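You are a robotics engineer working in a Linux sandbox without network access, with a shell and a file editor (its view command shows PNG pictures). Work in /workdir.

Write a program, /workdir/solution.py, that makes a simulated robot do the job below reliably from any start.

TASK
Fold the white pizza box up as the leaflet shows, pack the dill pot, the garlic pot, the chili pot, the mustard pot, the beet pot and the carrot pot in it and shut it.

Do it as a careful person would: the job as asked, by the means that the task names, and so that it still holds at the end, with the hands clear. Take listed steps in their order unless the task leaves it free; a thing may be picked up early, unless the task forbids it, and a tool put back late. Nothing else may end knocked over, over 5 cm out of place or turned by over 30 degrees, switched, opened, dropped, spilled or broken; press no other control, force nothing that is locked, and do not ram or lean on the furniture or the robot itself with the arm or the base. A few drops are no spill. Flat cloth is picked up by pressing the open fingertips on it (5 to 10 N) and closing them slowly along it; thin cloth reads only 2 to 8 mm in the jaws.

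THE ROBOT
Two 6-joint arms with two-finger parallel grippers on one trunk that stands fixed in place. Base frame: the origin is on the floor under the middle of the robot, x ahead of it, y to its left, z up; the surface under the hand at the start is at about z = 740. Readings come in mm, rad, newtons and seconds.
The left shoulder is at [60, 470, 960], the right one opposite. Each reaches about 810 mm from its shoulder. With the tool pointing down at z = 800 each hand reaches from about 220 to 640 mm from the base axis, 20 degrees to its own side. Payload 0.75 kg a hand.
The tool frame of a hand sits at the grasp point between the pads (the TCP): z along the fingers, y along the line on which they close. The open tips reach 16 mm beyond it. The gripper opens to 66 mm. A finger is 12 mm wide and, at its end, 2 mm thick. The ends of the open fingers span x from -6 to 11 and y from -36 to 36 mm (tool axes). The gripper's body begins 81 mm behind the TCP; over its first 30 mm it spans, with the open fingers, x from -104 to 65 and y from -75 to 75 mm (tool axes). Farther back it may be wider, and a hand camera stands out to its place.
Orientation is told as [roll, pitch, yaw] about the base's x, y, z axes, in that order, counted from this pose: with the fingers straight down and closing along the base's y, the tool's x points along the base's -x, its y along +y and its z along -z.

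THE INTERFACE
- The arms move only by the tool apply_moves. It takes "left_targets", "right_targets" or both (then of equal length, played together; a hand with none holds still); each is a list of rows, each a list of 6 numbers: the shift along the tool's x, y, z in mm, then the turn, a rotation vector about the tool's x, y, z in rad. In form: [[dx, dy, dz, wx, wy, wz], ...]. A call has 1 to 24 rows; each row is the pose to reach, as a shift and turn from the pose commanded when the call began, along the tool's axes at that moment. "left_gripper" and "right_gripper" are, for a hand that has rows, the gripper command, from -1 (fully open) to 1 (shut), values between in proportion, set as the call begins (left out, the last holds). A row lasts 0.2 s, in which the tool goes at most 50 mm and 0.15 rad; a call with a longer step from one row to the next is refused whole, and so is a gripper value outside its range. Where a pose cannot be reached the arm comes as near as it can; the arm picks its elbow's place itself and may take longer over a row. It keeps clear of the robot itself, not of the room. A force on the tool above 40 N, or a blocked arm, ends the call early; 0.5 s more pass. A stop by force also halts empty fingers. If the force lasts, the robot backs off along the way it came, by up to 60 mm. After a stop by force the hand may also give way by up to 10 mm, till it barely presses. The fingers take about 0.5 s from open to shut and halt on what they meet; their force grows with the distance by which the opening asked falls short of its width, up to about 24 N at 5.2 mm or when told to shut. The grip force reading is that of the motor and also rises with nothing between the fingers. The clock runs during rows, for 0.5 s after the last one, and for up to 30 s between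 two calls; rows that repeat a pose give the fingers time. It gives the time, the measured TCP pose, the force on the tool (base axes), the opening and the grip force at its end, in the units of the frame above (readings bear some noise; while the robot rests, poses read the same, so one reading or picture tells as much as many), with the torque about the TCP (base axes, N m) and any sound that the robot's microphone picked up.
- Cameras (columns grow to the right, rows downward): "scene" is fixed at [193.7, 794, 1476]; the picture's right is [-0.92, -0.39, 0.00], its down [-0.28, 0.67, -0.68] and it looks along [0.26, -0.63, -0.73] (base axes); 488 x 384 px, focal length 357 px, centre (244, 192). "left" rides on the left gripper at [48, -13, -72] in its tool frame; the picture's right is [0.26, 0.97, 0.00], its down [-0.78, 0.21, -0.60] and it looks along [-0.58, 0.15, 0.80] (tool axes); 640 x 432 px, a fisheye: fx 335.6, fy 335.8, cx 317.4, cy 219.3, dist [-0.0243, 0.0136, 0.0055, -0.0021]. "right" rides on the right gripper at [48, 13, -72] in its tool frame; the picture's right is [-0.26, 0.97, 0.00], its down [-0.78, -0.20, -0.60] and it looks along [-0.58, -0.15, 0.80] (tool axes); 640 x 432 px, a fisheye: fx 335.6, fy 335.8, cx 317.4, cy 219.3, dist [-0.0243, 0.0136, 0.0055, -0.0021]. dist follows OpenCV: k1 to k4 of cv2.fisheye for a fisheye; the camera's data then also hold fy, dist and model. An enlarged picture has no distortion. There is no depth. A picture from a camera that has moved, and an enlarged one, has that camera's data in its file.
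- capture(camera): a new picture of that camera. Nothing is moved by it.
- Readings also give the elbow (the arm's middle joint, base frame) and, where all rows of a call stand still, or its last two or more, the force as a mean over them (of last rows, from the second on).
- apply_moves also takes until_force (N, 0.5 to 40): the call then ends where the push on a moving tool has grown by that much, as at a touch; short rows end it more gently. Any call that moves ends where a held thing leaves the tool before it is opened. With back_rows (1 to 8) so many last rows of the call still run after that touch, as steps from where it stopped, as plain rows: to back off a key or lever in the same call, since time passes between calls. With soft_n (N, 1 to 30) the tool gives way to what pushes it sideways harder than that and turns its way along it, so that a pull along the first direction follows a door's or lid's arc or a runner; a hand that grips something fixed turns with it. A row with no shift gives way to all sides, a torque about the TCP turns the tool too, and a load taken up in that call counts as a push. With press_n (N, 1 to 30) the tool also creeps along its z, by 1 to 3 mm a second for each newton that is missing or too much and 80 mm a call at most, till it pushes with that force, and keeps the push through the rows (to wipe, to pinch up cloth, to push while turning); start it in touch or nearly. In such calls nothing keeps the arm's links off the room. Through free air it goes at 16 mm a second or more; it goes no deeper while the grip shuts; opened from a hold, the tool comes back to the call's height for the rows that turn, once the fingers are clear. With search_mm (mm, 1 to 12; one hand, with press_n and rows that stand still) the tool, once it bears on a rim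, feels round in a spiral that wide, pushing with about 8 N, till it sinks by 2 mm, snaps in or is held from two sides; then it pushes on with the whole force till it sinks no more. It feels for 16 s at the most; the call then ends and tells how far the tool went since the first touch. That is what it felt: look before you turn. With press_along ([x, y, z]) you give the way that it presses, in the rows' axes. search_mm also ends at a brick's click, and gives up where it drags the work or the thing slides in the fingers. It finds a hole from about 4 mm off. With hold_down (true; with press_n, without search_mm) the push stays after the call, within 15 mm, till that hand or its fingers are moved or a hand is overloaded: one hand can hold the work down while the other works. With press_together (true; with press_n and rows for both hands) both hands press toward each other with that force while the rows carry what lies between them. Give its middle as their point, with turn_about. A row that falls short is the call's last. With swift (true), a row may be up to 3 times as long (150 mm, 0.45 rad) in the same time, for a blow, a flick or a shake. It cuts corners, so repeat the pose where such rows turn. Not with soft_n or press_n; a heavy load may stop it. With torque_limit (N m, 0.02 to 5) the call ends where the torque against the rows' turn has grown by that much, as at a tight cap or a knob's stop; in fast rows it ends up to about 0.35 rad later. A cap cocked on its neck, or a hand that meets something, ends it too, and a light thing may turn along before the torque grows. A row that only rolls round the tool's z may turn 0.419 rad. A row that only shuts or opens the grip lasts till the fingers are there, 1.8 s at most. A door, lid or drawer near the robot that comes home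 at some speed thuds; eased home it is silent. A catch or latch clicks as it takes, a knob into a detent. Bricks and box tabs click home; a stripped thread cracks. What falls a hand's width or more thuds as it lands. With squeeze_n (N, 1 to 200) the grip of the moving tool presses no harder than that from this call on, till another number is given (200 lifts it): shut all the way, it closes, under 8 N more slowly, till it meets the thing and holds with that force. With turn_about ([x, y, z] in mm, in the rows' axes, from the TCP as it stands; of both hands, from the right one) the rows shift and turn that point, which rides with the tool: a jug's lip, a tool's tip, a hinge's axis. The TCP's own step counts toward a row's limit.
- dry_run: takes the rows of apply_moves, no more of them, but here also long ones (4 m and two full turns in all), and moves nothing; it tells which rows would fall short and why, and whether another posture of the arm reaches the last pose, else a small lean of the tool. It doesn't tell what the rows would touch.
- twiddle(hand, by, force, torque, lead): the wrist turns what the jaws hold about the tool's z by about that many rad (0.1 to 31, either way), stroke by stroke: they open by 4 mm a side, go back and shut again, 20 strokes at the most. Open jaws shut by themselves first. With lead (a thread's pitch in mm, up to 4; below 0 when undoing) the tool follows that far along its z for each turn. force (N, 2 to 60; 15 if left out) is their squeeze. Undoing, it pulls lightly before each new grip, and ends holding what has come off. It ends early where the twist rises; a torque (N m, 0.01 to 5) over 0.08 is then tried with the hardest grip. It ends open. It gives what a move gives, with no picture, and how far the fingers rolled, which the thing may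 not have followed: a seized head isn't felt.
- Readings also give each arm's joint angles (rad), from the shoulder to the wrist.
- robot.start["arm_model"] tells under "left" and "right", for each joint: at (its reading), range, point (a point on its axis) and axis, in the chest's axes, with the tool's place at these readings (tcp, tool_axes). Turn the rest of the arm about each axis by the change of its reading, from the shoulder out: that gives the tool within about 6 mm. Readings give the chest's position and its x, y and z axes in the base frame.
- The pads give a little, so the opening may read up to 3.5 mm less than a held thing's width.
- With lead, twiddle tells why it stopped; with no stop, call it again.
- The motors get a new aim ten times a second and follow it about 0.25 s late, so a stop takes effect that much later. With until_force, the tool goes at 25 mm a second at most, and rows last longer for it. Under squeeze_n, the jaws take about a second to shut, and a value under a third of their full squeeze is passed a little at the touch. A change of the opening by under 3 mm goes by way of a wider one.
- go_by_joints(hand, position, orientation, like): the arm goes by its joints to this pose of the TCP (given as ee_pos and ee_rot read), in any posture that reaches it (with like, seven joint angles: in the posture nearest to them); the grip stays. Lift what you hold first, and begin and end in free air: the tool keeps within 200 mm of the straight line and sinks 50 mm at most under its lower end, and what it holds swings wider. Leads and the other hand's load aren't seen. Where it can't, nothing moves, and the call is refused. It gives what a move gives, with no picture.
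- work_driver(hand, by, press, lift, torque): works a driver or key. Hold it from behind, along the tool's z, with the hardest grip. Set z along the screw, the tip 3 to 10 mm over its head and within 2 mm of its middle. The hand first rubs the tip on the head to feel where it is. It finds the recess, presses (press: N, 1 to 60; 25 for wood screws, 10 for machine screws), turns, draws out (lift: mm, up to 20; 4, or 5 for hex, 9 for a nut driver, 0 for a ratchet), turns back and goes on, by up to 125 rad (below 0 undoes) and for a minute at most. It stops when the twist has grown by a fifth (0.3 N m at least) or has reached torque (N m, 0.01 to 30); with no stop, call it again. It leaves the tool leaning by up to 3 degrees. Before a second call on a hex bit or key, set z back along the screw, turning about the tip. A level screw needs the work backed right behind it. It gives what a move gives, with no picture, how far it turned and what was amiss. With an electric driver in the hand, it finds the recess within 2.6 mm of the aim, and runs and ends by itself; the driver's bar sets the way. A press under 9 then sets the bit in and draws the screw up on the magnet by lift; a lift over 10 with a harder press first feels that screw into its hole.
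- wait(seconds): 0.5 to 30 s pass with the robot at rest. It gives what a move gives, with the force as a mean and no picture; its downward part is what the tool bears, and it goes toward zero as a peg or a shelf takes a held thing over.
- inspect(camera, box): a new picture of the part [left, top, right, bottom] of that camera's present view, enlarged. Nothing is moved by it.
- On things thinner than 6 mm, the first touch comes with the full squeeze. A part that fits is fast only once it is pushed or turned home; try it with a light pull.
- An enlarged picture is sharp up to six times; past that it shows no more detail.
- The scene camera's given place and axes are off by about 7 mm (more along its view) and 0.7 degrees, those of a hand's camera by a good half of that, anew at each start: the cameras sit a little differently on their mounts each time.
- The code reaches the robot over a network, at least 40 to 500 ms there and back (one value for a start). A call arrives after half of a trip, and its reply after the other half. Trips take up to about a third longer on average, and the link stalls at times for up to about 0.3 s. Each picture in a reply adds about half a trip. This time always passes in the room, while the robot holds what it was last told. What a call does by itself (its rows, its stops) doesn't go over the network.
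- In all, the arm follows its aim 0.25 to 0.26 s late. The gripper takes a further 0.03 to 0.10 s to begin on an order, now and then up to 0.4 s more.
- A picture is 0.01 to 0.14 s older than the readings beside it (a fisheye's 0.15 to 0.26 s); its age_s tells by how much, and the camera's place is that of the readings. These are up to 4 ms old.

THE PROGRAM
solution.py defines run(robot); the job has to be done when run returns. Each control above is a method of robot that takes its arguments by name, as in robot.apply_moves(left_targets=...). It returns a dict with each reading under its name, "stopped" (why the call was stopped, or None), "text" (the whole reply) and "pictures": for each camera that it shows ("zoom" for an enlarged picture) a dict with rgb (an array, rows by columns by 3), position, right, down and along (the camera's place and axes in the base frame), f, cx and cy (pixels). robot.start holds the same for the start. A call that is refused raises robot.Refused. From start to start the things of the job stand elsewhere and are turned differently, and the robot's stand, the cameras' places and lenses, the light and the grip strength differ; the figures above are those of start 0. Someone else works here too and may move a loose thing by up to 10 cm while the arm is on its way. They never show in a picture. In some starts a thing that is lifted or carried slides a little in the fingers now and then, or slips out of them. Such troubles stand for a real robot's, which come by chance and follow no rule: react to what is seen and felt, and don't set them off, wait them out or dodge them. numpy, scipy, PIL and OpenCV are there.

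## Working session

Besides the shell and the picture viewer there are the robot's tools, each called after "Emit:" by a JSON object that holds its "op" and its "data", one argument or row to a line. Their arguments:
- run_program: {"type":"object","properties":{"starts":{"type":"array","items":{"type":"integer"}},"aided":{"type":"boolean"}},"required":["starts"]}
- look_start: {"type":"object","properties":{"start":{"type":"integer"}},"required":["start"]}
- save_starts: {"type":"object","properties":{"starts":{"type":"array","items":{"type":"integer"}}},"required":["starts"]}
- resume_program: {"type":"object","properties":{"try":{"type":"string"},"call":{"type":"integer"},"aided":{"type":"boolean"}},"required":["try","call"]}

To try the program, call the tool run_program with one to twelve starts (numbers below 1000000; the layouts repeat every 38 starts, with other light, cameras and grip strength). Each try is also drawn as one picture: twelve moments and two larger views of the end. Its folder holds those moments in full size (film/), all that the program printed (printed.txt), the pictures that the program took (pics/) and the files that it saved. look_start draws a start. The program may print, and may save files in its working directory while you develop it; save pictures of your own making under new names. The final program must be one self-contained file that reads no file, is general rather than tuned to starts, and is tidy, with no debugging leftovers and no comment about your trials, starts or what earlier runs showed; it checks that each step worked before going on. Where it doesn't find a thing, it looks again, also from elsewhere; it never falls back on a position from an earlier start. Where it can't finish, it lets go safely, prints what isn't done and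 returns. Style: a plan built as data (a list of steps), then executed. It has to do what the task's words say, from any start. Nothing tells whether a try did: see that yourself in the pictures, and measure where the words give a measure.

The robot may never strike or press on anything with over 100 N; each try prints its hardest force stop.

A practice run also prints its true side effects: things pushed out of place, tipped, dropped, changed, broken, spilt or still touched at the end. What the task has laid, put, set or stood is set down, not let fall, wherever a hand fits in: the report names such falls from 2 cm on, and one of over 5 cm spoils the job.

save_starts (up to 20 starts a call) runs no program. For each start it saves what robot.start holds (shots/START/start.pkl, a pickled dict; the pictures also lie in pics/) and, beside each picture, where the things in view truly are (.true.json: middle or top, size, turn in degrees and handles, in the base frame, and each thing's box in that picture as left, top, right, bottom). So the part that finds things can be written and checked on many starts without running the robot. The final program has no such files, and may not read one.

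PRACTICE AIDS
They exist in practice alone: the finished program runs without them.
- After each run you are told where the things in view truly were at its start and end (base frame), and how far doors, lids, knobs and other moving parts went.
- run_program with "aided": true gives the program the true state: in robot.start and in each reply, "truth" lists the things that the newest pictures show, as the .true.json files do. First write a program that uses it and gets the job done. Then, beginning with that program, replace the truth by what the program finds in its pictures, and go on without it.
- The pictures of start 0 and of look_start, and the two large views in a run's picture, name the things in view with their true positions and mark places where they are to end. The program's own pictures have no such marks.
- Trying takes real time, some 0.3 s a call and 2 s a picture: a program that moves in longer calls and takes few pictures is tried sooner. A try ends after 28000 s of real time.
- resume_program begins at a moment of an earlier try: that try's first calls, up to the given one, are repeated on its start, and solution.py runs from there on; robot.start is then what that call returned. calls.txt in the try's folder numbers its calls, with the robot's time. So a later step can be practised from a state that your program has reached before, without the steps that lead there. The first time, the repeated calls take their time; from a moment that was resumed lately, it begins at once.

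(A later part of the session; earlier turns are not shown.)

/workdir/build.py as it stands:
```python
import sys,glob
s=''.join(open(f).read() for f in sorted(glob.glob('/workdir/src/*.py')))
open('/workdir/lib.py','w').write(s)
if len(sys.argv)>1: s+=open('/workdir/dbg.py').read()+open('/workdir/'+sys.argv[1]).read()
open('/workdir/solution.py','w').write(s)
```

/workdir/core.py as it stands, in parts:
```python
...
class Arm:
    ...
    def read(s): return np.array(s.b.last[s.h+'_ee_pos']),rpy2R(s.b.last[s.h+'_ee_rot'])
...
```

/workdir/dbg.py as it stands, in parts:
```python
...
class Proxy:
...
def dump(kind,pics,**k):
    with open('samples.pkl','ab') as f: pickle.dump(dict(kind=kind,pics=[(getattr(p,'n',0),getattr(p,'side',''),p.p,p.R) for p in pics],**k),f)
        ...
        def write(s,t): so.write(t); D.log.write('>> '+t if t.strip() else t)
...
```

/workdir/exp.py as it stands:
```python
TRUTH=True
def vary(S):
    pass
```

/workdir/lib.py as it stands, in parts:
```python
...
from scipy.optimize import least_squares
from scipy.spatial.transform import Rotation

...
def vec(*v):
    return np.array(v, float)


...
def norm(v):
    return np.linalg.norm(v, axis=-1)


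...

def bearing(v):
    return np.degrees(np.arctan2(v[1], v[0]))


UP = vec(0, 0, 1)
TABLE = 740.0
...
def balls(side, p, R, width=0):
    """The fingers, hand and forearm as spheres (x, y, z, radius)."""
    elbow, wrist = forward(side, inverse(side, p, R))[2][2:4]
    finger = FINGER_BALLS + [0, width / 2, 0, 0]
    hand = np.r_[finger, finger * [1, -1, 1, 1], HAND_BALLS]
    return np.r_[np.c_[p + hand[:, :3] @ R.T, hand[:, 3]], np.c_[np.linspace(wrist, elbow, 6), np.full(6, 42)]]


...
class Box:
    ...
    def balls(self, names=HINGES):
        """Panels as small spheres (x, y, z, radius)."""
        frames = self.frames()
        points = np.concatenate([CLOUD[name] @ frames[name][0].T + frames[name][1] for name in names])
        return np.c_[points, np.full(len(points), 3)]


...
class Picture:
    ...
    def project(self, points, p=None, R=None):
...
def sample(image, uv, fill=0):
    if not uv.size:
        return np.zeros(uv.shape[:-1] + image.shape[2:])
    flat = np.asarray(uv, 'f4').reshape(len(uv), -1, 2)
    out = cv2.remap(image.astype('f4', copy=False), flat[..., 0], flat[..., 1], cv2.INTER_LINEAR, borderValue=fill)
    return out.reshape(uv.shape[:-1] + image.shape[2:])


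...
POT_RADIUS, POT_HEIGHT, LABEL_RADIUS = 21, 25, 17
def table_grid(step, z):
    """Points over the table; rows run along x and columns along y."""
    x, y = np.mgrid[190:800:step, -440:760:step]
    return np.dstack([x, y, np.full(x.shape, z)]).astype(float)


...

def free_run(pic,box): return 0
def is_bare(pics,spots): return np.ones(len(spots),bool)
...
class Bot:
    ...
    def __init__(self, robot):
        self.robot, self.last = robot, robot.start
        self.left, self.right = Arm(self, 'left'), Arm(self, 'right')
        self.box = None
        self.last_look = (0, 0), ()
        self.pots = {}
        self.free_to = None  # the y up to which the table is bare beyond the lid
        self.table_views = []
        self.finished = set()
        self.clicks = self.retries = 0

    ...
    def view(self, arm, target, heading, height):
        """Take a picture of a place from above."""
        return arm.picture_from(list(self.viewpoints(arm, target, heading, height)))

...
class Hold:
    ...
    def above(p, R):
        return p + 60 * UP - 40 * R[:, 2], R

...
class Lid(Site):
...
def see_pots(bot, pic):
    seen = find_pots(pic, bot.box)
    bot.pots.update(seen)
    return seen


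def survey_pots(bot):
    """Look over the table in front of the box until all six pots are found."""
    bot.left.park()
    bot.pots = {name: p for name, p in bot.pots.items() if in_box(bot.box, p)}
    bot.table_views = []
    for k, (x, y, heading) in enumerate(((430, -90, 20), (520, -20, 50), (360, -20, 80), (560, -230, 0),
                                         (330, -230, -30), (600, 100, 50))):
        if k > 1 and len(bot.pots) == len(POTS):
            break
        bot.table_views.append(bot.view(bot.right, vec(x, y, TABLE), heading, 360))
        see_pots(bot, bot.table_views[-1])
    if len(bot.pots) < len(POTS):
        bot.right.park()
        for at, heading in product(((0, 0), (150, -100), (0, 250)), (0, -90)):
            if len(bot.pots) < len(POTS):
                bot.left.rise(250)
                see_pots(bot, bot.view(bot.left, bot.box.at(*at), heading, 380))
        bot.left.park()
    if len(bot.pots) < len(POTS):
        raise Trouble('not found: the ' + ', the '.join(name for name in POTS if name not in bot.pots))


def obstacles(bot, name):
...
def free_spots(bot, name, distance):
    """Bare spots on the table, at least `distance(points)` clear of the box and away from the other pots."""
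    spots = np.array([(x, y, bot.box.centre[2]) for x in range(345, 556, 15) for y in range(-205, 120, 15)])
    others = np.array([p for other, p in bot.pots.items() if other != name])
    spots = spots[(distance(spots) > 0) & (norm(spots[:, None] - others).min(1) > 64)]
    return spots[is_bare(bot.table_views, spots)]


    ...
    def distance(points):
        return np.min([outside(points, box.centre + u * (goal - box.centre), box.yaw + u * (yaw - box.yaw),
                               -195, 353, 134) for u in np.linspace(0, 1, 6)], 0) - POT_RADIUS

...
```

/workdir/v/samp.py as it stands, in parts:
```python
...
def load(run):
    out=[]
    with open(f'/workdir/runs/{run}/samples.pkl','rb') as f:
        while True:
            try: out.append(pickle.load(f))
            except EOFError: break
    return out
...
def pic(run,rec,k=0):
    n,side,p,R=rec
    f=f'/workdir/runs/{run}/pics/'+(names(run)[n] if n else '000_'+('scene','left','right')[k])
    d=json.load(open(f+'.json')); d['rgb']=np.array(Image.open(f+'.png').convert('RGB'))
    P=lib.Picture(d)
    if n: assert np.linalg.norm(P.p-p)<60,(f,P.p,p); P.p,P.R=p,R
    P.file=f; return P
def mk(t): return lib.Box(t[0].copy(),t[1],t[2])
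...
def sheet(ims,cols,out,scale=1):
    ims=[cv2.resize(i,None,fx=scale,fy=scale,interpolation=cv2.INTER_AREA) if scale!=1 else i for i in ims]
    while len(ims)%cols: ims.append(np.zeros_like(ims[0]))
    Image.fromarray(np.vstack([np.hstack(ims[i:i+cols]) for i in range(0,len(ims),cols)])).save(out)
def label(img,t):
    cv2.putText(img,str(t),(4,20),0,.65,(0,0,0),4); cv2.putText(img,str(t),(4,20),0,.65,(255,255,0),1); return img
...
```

View /tmp/a.png

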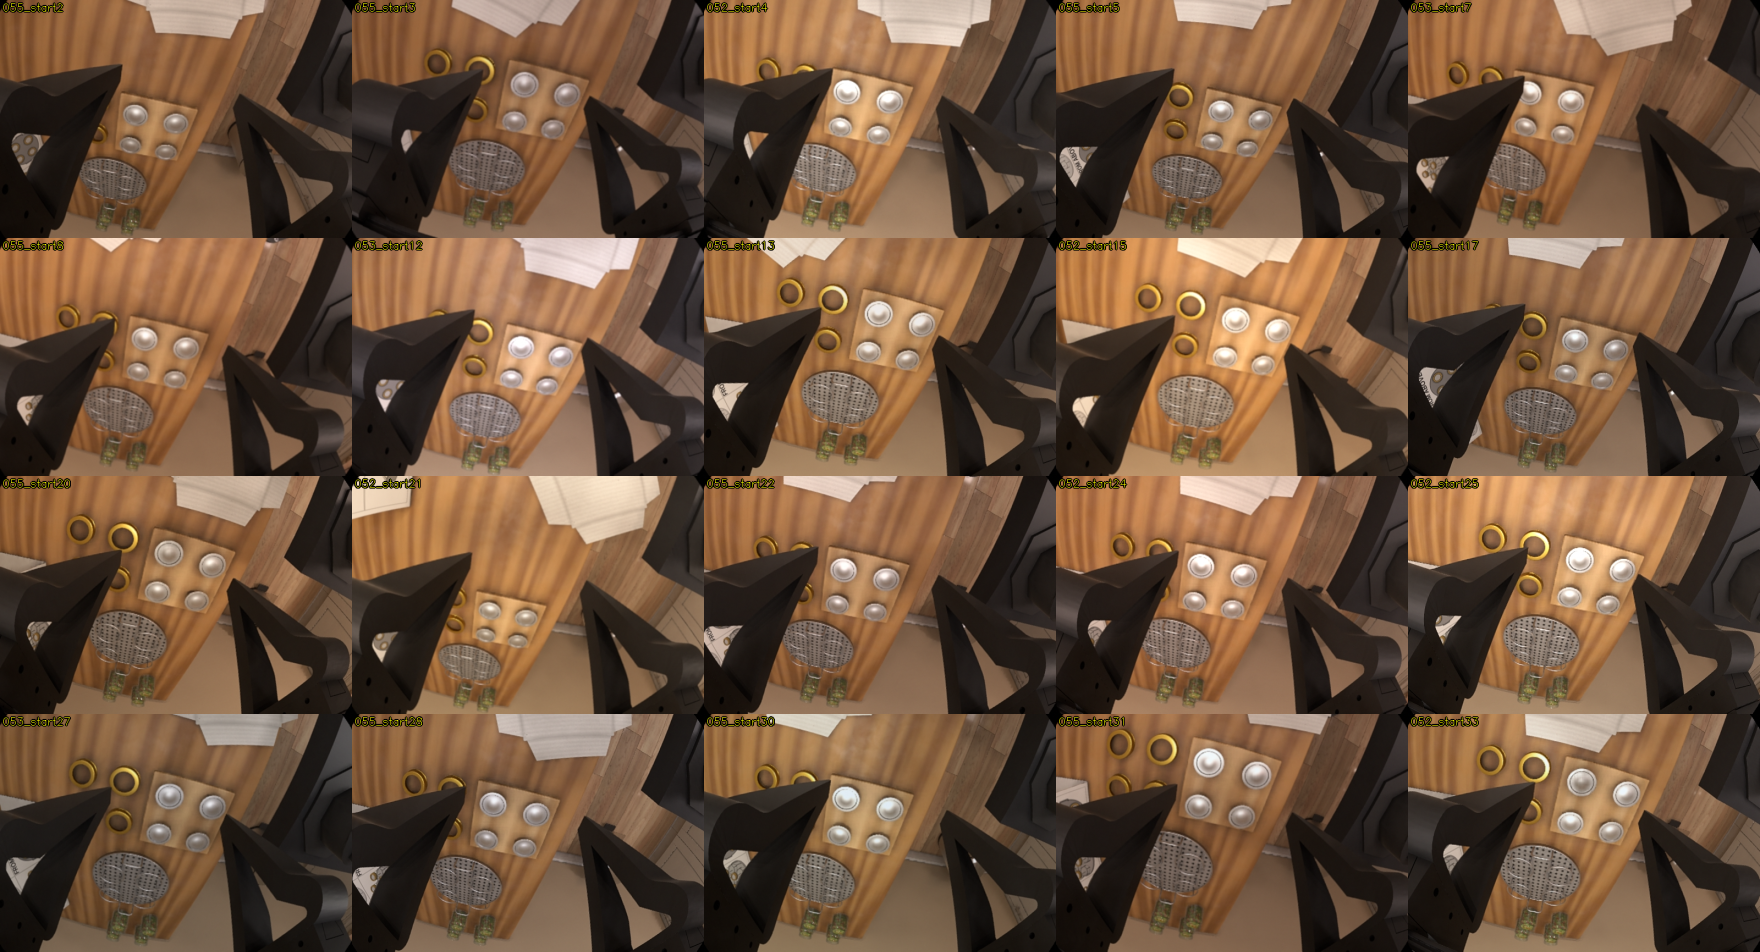

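```bash
cd /workdir; cat lay.py | head -20; python - <<'E'
import sys; sys.path.insert(0,'/workdir')
from lay import load
T=load(31)
for k,v in T.items():
    if 'pot' not in k and ('centre' in v) and not any(w in k for w in ('wall','ear','side','lid')): print(k,{a:b for a,b in v.items() if a in('centre','size','yaw','foot_top_z')})
E
cat > /tmp/fr.py <<'E'
import sys,glob; sys.path.insert(0,'/workdir/v')
from samp import *
from lib import *
seen={}
for run in sorted(os.path.basename(r) for r in glob.glob('/workdir/runs/05*')):
    try: S=load(run)
    except Exception: continue
    for s in S:
        if s['kind']=='free':
            try: P=pic(run,s['pics'][0]); seen[int(run.split('start')[1])]=(run,P,s)
            except Exception as e: print(run,e)
pickle.dump(seen,open('/tmp/free.pkl','wb'))
x,y=np.mgrid[250:650:2,380:760:2]; G=np.dstack([x,y,np.full(x.shape,740)]).astype(float)
ims=[]
for k,(run,P,s) in sorted(seen.items()):
    rgb=sample(P.rgb,P.project(G)); L=np.log(rgb+8); c=np.dstack([L[...,0]-L[...,1],L[...,1]-L[...,2]])
    dark=sample(P.dark,P.project(G),1)>.1
    med=np.median(c[~dark],0); d=norm(c-med)
    ims.append(np.vstack([label(rgb.astype('u1').copy(),k),np.dstack([np.clip(abs(c-med)[...,0]*900,0,255),np.clip(abs(c-med)[...,1]*600,0,255),dark*100]).astype('u1')]))
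sheet(ims,11,'/tmp/a.png',.9)
E
python /tmp/fr.py
```

```text
import json,glob,numpy as np
def load(s):
    T={}
    for f in sorted(glob.glob(f'/workdir/shots/{s}/pics/*.true.json')+glob.glob(f'/workdir/shots/{s}/*.true.json')):
        d=json.load(open(f)); d=d if isinstance(d,list) else d.get('things',d)
        for t in d: T[t['name'].replace('white pizza box','').strip() or 'box']=t
    return T
if __name__=='__main__':
    from core import *
    for s in range(38):
        T=load(s); b=T['box']; c=np.array(b['centre']); Q=Rz(b['yaw'])
        P=[np.array(t['centre']) for k,t in T.items() if k.endswith(' pot') and t['size'][0]==42]
        dL=[np.hypot(*(p-SH['left'])[:2]) for p in P]; dR=[np.hypot(*(p-SH['right'])[:2]) for p in P]
        print(s,c[:2],b['yaw'],'far %.0f'%max(np.minimum(dL,dR)),' '.join('(%.0f,%.0f)'%tuple((Q.T@(p-c))[:2]) for p in sorted(P,key=lambda p:-(Q.T@(p-c))[1])[:4]),'gap %.0f'%min(np.linalg.norm(p-q) for p in P for q in P if p is not q))
box {'centre': [412.0, 81.0, 741.0], 'size': [173.0, 183.0, 3.0], 'yaw': 13.0, 'foot_top_z': [740.0, 743.0]}
wiper cage {'centre': [390.0, -440.0, 768.0], 'size': [96.0, 96.0, 56.0], 'yaw': -70.0, 'foot_top_z': [740.0, 796.0]}
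```

View /tmp/a.png

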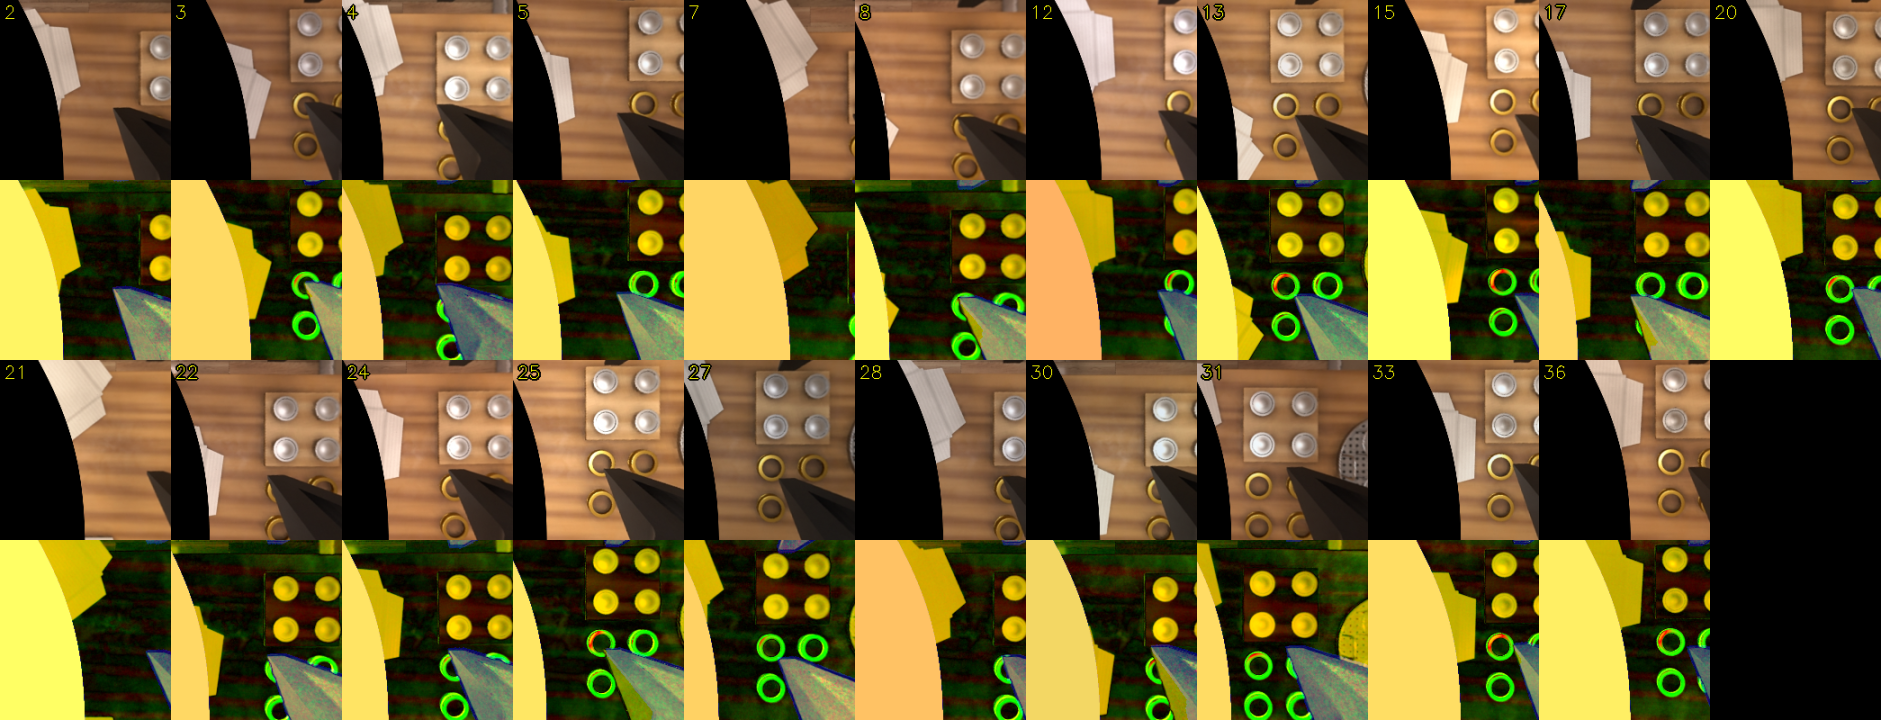

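```bash
cd /workdir; python - <<'E'
p='src/3b_track.py'; s=open(p).read()
a=s.index("def free_run(pic,box)")
s=s[:a]+'''def see_table(pic):
    """For each point of a grid over the table: 1 for bare wood, -1 for anything else, 0 if the picture does not tell."""
    grid = table_grid(4, TABLE)
    uv = pic.project(grid)
    shown = (sample(pic.dark, uv, 1) < .1) & (norm((grid - pic.p)[..., :2]) < 1.3 * (pic.p[2] - TABLE))
    hue = np.diff(np.log(sample(cv2.blur(pic.rgb, (3, 3)), uv) + 8))
    odd = norm(hue - np.median(hue[shown & (hue.sum(2) < -.45)], 0)) > .2
    return grid, shown * (1 - 2 * ndimage.binary_opening(odd & shown, np.ones((2, 2))))


def free_run(pic, box):
    """The y up to which the table is bare beyond the end of the flat blank."""
    grid, seen = see_table(pic)
    things = grid[(seen < 0) & (abs(grid[..., 0] - 435) < 105) & (grid[..., 1] > 420)]
    return things[norm(things[:, None] - box.balls()[:, :3]).min(1) > 22, 1].min(initial=700) - 8


def is_bare(pics, spots):
    """Whether the pictures show nothing but wood round each of these spots."""
    grids, seen = zip(*map(see_table, pics))
    covered = ndimage.binary_opening(np.max(seen, 0) < 1, np.ones((2, 2)))
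    return np.array([norm(grids[0][covered] - spot).min() > POT_RADIUS + 12 for spot in spots], bool)
'''
open(p,'w').write(s)
E
python build.py exp.py; cat > /tmp/fr2.py <<'E'
import sys,glob; sys.path.insert(0,'/workdir/v')
from samp import *
from lib import *
seen=pickle.load(open('/tmp/free.pkl','rb'))
print({k:free_run(P,mk(s['box'])) for k,(run,P,s) in sorted(seen.items())})
ims=[]
for k,(run,P,s) in sorted(seen.items()):
    S=[s for s in load(run) if s['kind']=='pots']
    for part in (S[:2],):
        pics=[pic(run,s['pics'][0]) for s in part]
        g,se=zip(*map(see_table,pics)); se=np.max(se,0)
        spots=np.array([(x,y,740) for x in range(345,556,15) for y in range(-205,120,15)]); ok=is_bare(pics,spots)
        G=table_grid(2,740)[20:240,50:320]
        a=[sample(P.rgb,P.project(G)).astype('u1') for P in pics]; dk=sample(pics[0].dark,pics[0].project(G),1)>.1
        img=np.where(dk[...,None],a[1],a[0]).copy()
        m=cv2.resize((se<1).astype('u1'),None,fx=2,fy=2,interpolation=0)[20:240,50:320]
        cv2.drawContours(img,cv2.findContours(m,cv2.RETR_LIST,1)[0],-1,(255,0,0),1)
        for p in spots[ok]: cv2.circle(img,(int((p[1]+340)/2),int((p[0]-230)/2)),1,(0,255,0),-1)
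        ims.append(label(img,k))
sheet(ims,6,'/tmp/a.png',1.1)
E
python /tmp/fr2.py
```

```text
{2: np.float64(692.0), 3: np.float64(640.0), 4: np.float64(584.0), 5: np.float64(632.0), 7: np.float64(692.0), 8: np.float64(588.0), 12: np.float64(680.0), 13: np.float64(540.0), 15: np.float64(640.0), 17: np.float64(588.0), 20: np.float64(632.0), 21: np.float64(692.0), 22: np.float64(580.0), 24: np.float64(592.0), 25: np.float64(536.0), 27: np.float64(536.0), 28: np.float64(680.0), 30: np.float64(640.0), 31: np.float64(480.0), 33: np.float64(636.0), 36: np.float64(636.0)}
```

View /tmp/a.png

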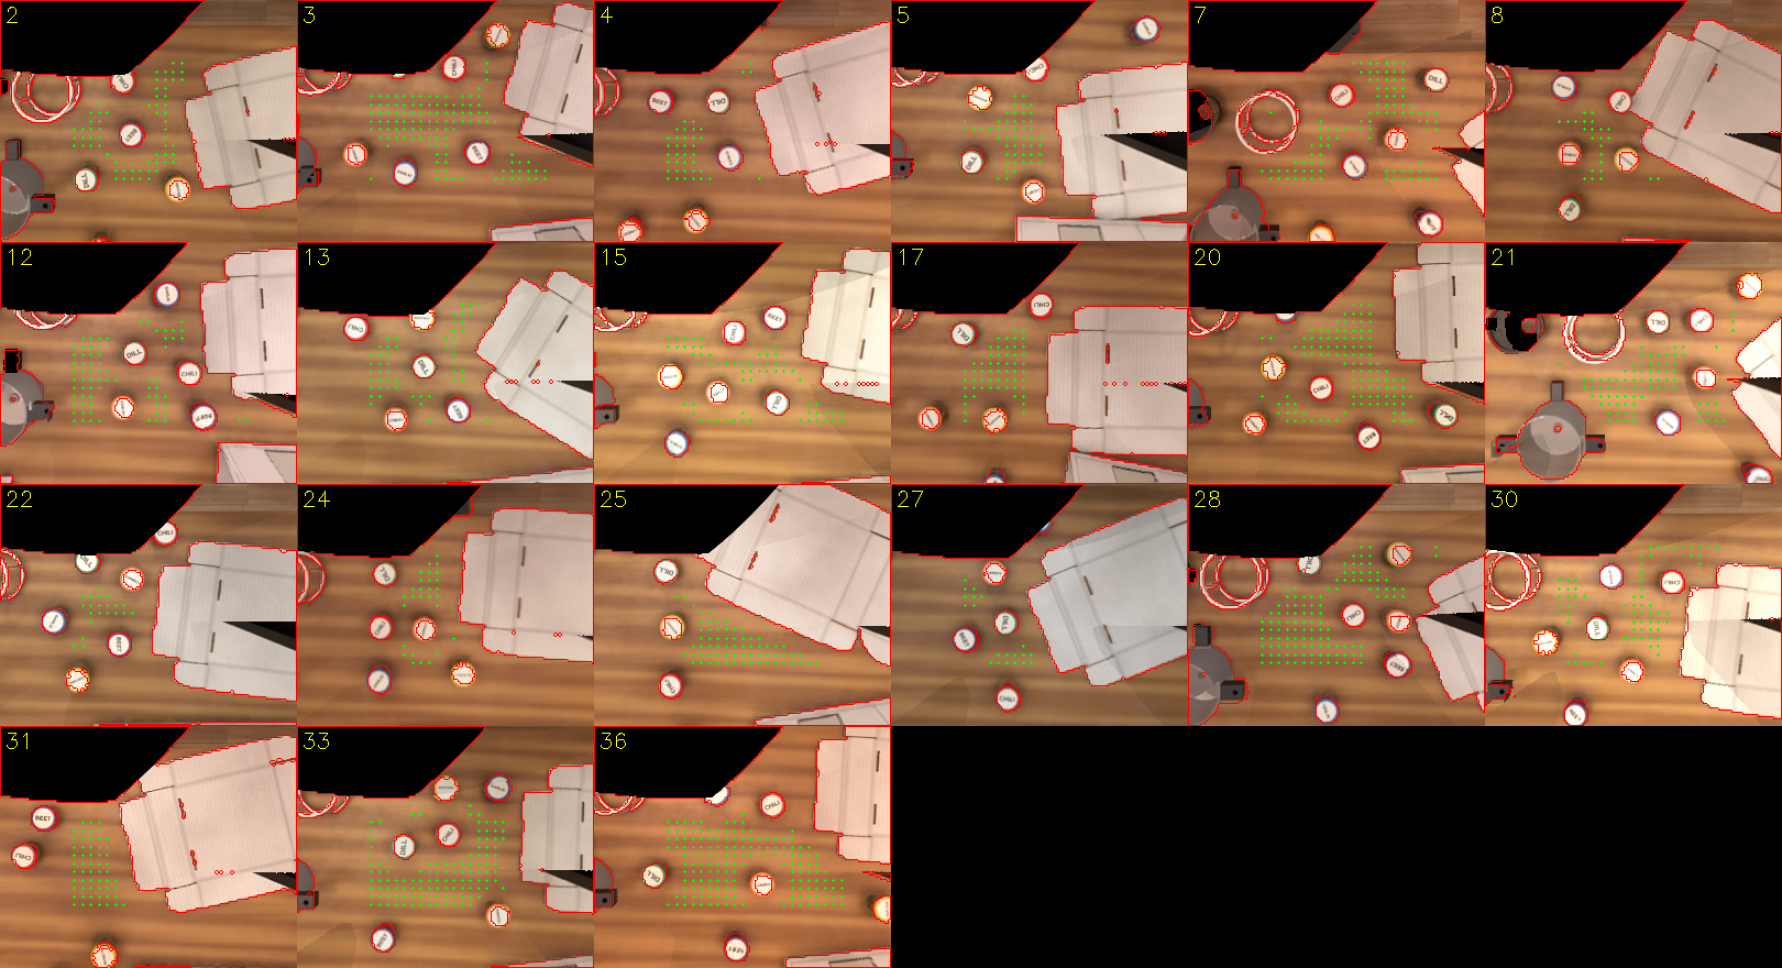

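```bash
cd /workdir; python - <<'E'
def sub(p,*pairs):
    s=open(p).read()
    for a,b in pairs:
        assert s.count(a)==1,(p,a,s.count(a))
        s=s.replace(a,b)
    open(p,'w').write(s)
p='src/3b_track.py'; s=open(p).read()
a=s.index("def free_run(pic, box)")
s=s[:a]+'''def free_run(pic, box):
    """The y up to which the table is bare beyond the end of the flat blank."""
    grid, seen = see_table(pic)
    things = grid[(seen < 0) & (abs(grid[..., 0] - 435) < 105) & (grid[..., 1] > 420)]
    return things[distance_to(box.balls(), things) > 22, 1].min(initial=700) - 8


def bare_spots(pics, known):
    """Spots in front of the robot that pictures show to be well clear of everything but the `known` points."""
    grids, seen = zip(*map(see_table, pics))
    grid, bare, shown = grids[0], np.max(seen, 0) > 0, np.any(seen, 0)
    things = grid[shown & ~bare]
    things = things[distance_to(known, things) > 45]
    spots = np.array(list(product(range(345, 556, 15), range(-205, 120, 15), [TABLE])))
    return spots[(distance_to(things, spots) > 58) & (distance_to(grid[~shown], spots) > 10)]
'''
open(p,'w').write(s)
sub('src/1_base.py',("from scipy.spatial.transform","from scipy.spatial import KDTree\nfrom scipy.spatial.transform"),
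("def bearing(v):",'''def distance_to(things, points):
    """How far each point lies from the nearest of the things, seen from above."""
    return KDTree(things[:, :2]).query(points[:, :2])[0]


def bearing(v):'''))
sub('src/4_arms.py',("        self.table_views = []\n","        self.bare_spots = None\n"))
sub('src/6_pots.py',("    bot.table_views = []\n","    views = []\n"),
("""        bot.table_views.append(bot.view(bot.right, vec(x, y, TABLE), heading, 360))
        see_pots(bot, bot.table_views[-1])
""","""        views.append(bot.view(bot.right, vec(x, y, TABLE), heading, 360))
        see_pots(bot, views[-1])
"""),
("""if name not in bot.pots))
""","""if name not in bot.pots))
    bot.bare_spots = bare_spots(views, np.r_[list(bot.pots.values()), bot.box.balls()[:, :3]])
"""),
("""    spots = np.array([(x, y, bot.box.centre[2]) for x in range(345, 556, 15) for y in range(-205, 120, 15)])
    others = np.array([p for other, p in bot.pots.items() if other != name])
    spots = spots[(distance(spots) > 0) & (norm(spots[:, None] - others).min(1) > 64)]
    return spots[is_bare(bot.table_views, spots)]
""","""    spots = bot.bare_spots + (bot.box.centre[2] - TABLE) * UP
    others = np.array([p for other, p in bot.pots.items() if other != name])
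    return spots[(distance(spots) > 0) & (distance_to(others, spots) > 64)]
"""))
E
python build.py exp.py; cat > /tmp/fr2.py <<'E'
import sys,glob; sys.path.insert(0,'/workdir/v')
from samp import *
from lib import *
seen=pickle.load(open('/tmp/free.pkl','rb'))
print({k:float(free_run(P,mk(s['box']))) for k,(run,P,s) in sorted(seen.items())})
ims=[]
for k,(run,P,s) in sorted(seen.items()):
    S=[s for s in load(run) if s['kind']=='pots']
    late=[i for i,s in enumerate(S) if s['box'][2]['front wall']>80]
    for part in ([S[:2]]+([S[late[0]:late[0]+2]] if late else [])):
        pics=[pic(run,s['pics'][0]) for s in part]; pots={}
        for s in part: pots.update(s['truth'])
        spots=bare_spots(pics,np.r_[list(pots.values()),mk(s['box']).balls()[:,:3]])
        G=table_grid(2,740)[20:240,50:320]
        a=[sample(P.rgb,P.project(G)).astype('u1') for P in pics]; dk=sample(pics[0].dark,pics[0].project(G),1)>.1
        img=np.where(dk[...,None],a[1],a[0]).copy()
        for p in spots: cv2.circle(img,(int((p[1]+340)/2),int((p[0]-230)/2)),1,(0,255,0),-1)
        ims.append(label(img,k))
sheet(ims,8,'/tmp/a.png',.85)
E
python /tmp/fr2.py
```

```text
{2: 692.0, 3: 640.0, 4: 584.0, 5: 632.0, 7: 692.0, 8: 588.0, 12: 680.0, 13: 540.0, 15: 640.0, 17: 588.0, 20: 632.0, 21: 692.0, 22: 580.0, 24: 592.0, 25: 536.0, 27: 536.0, 28: 680.0, 30: 640.0, 31: 480.0, 33: 636.0, 36: 636.0}
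```

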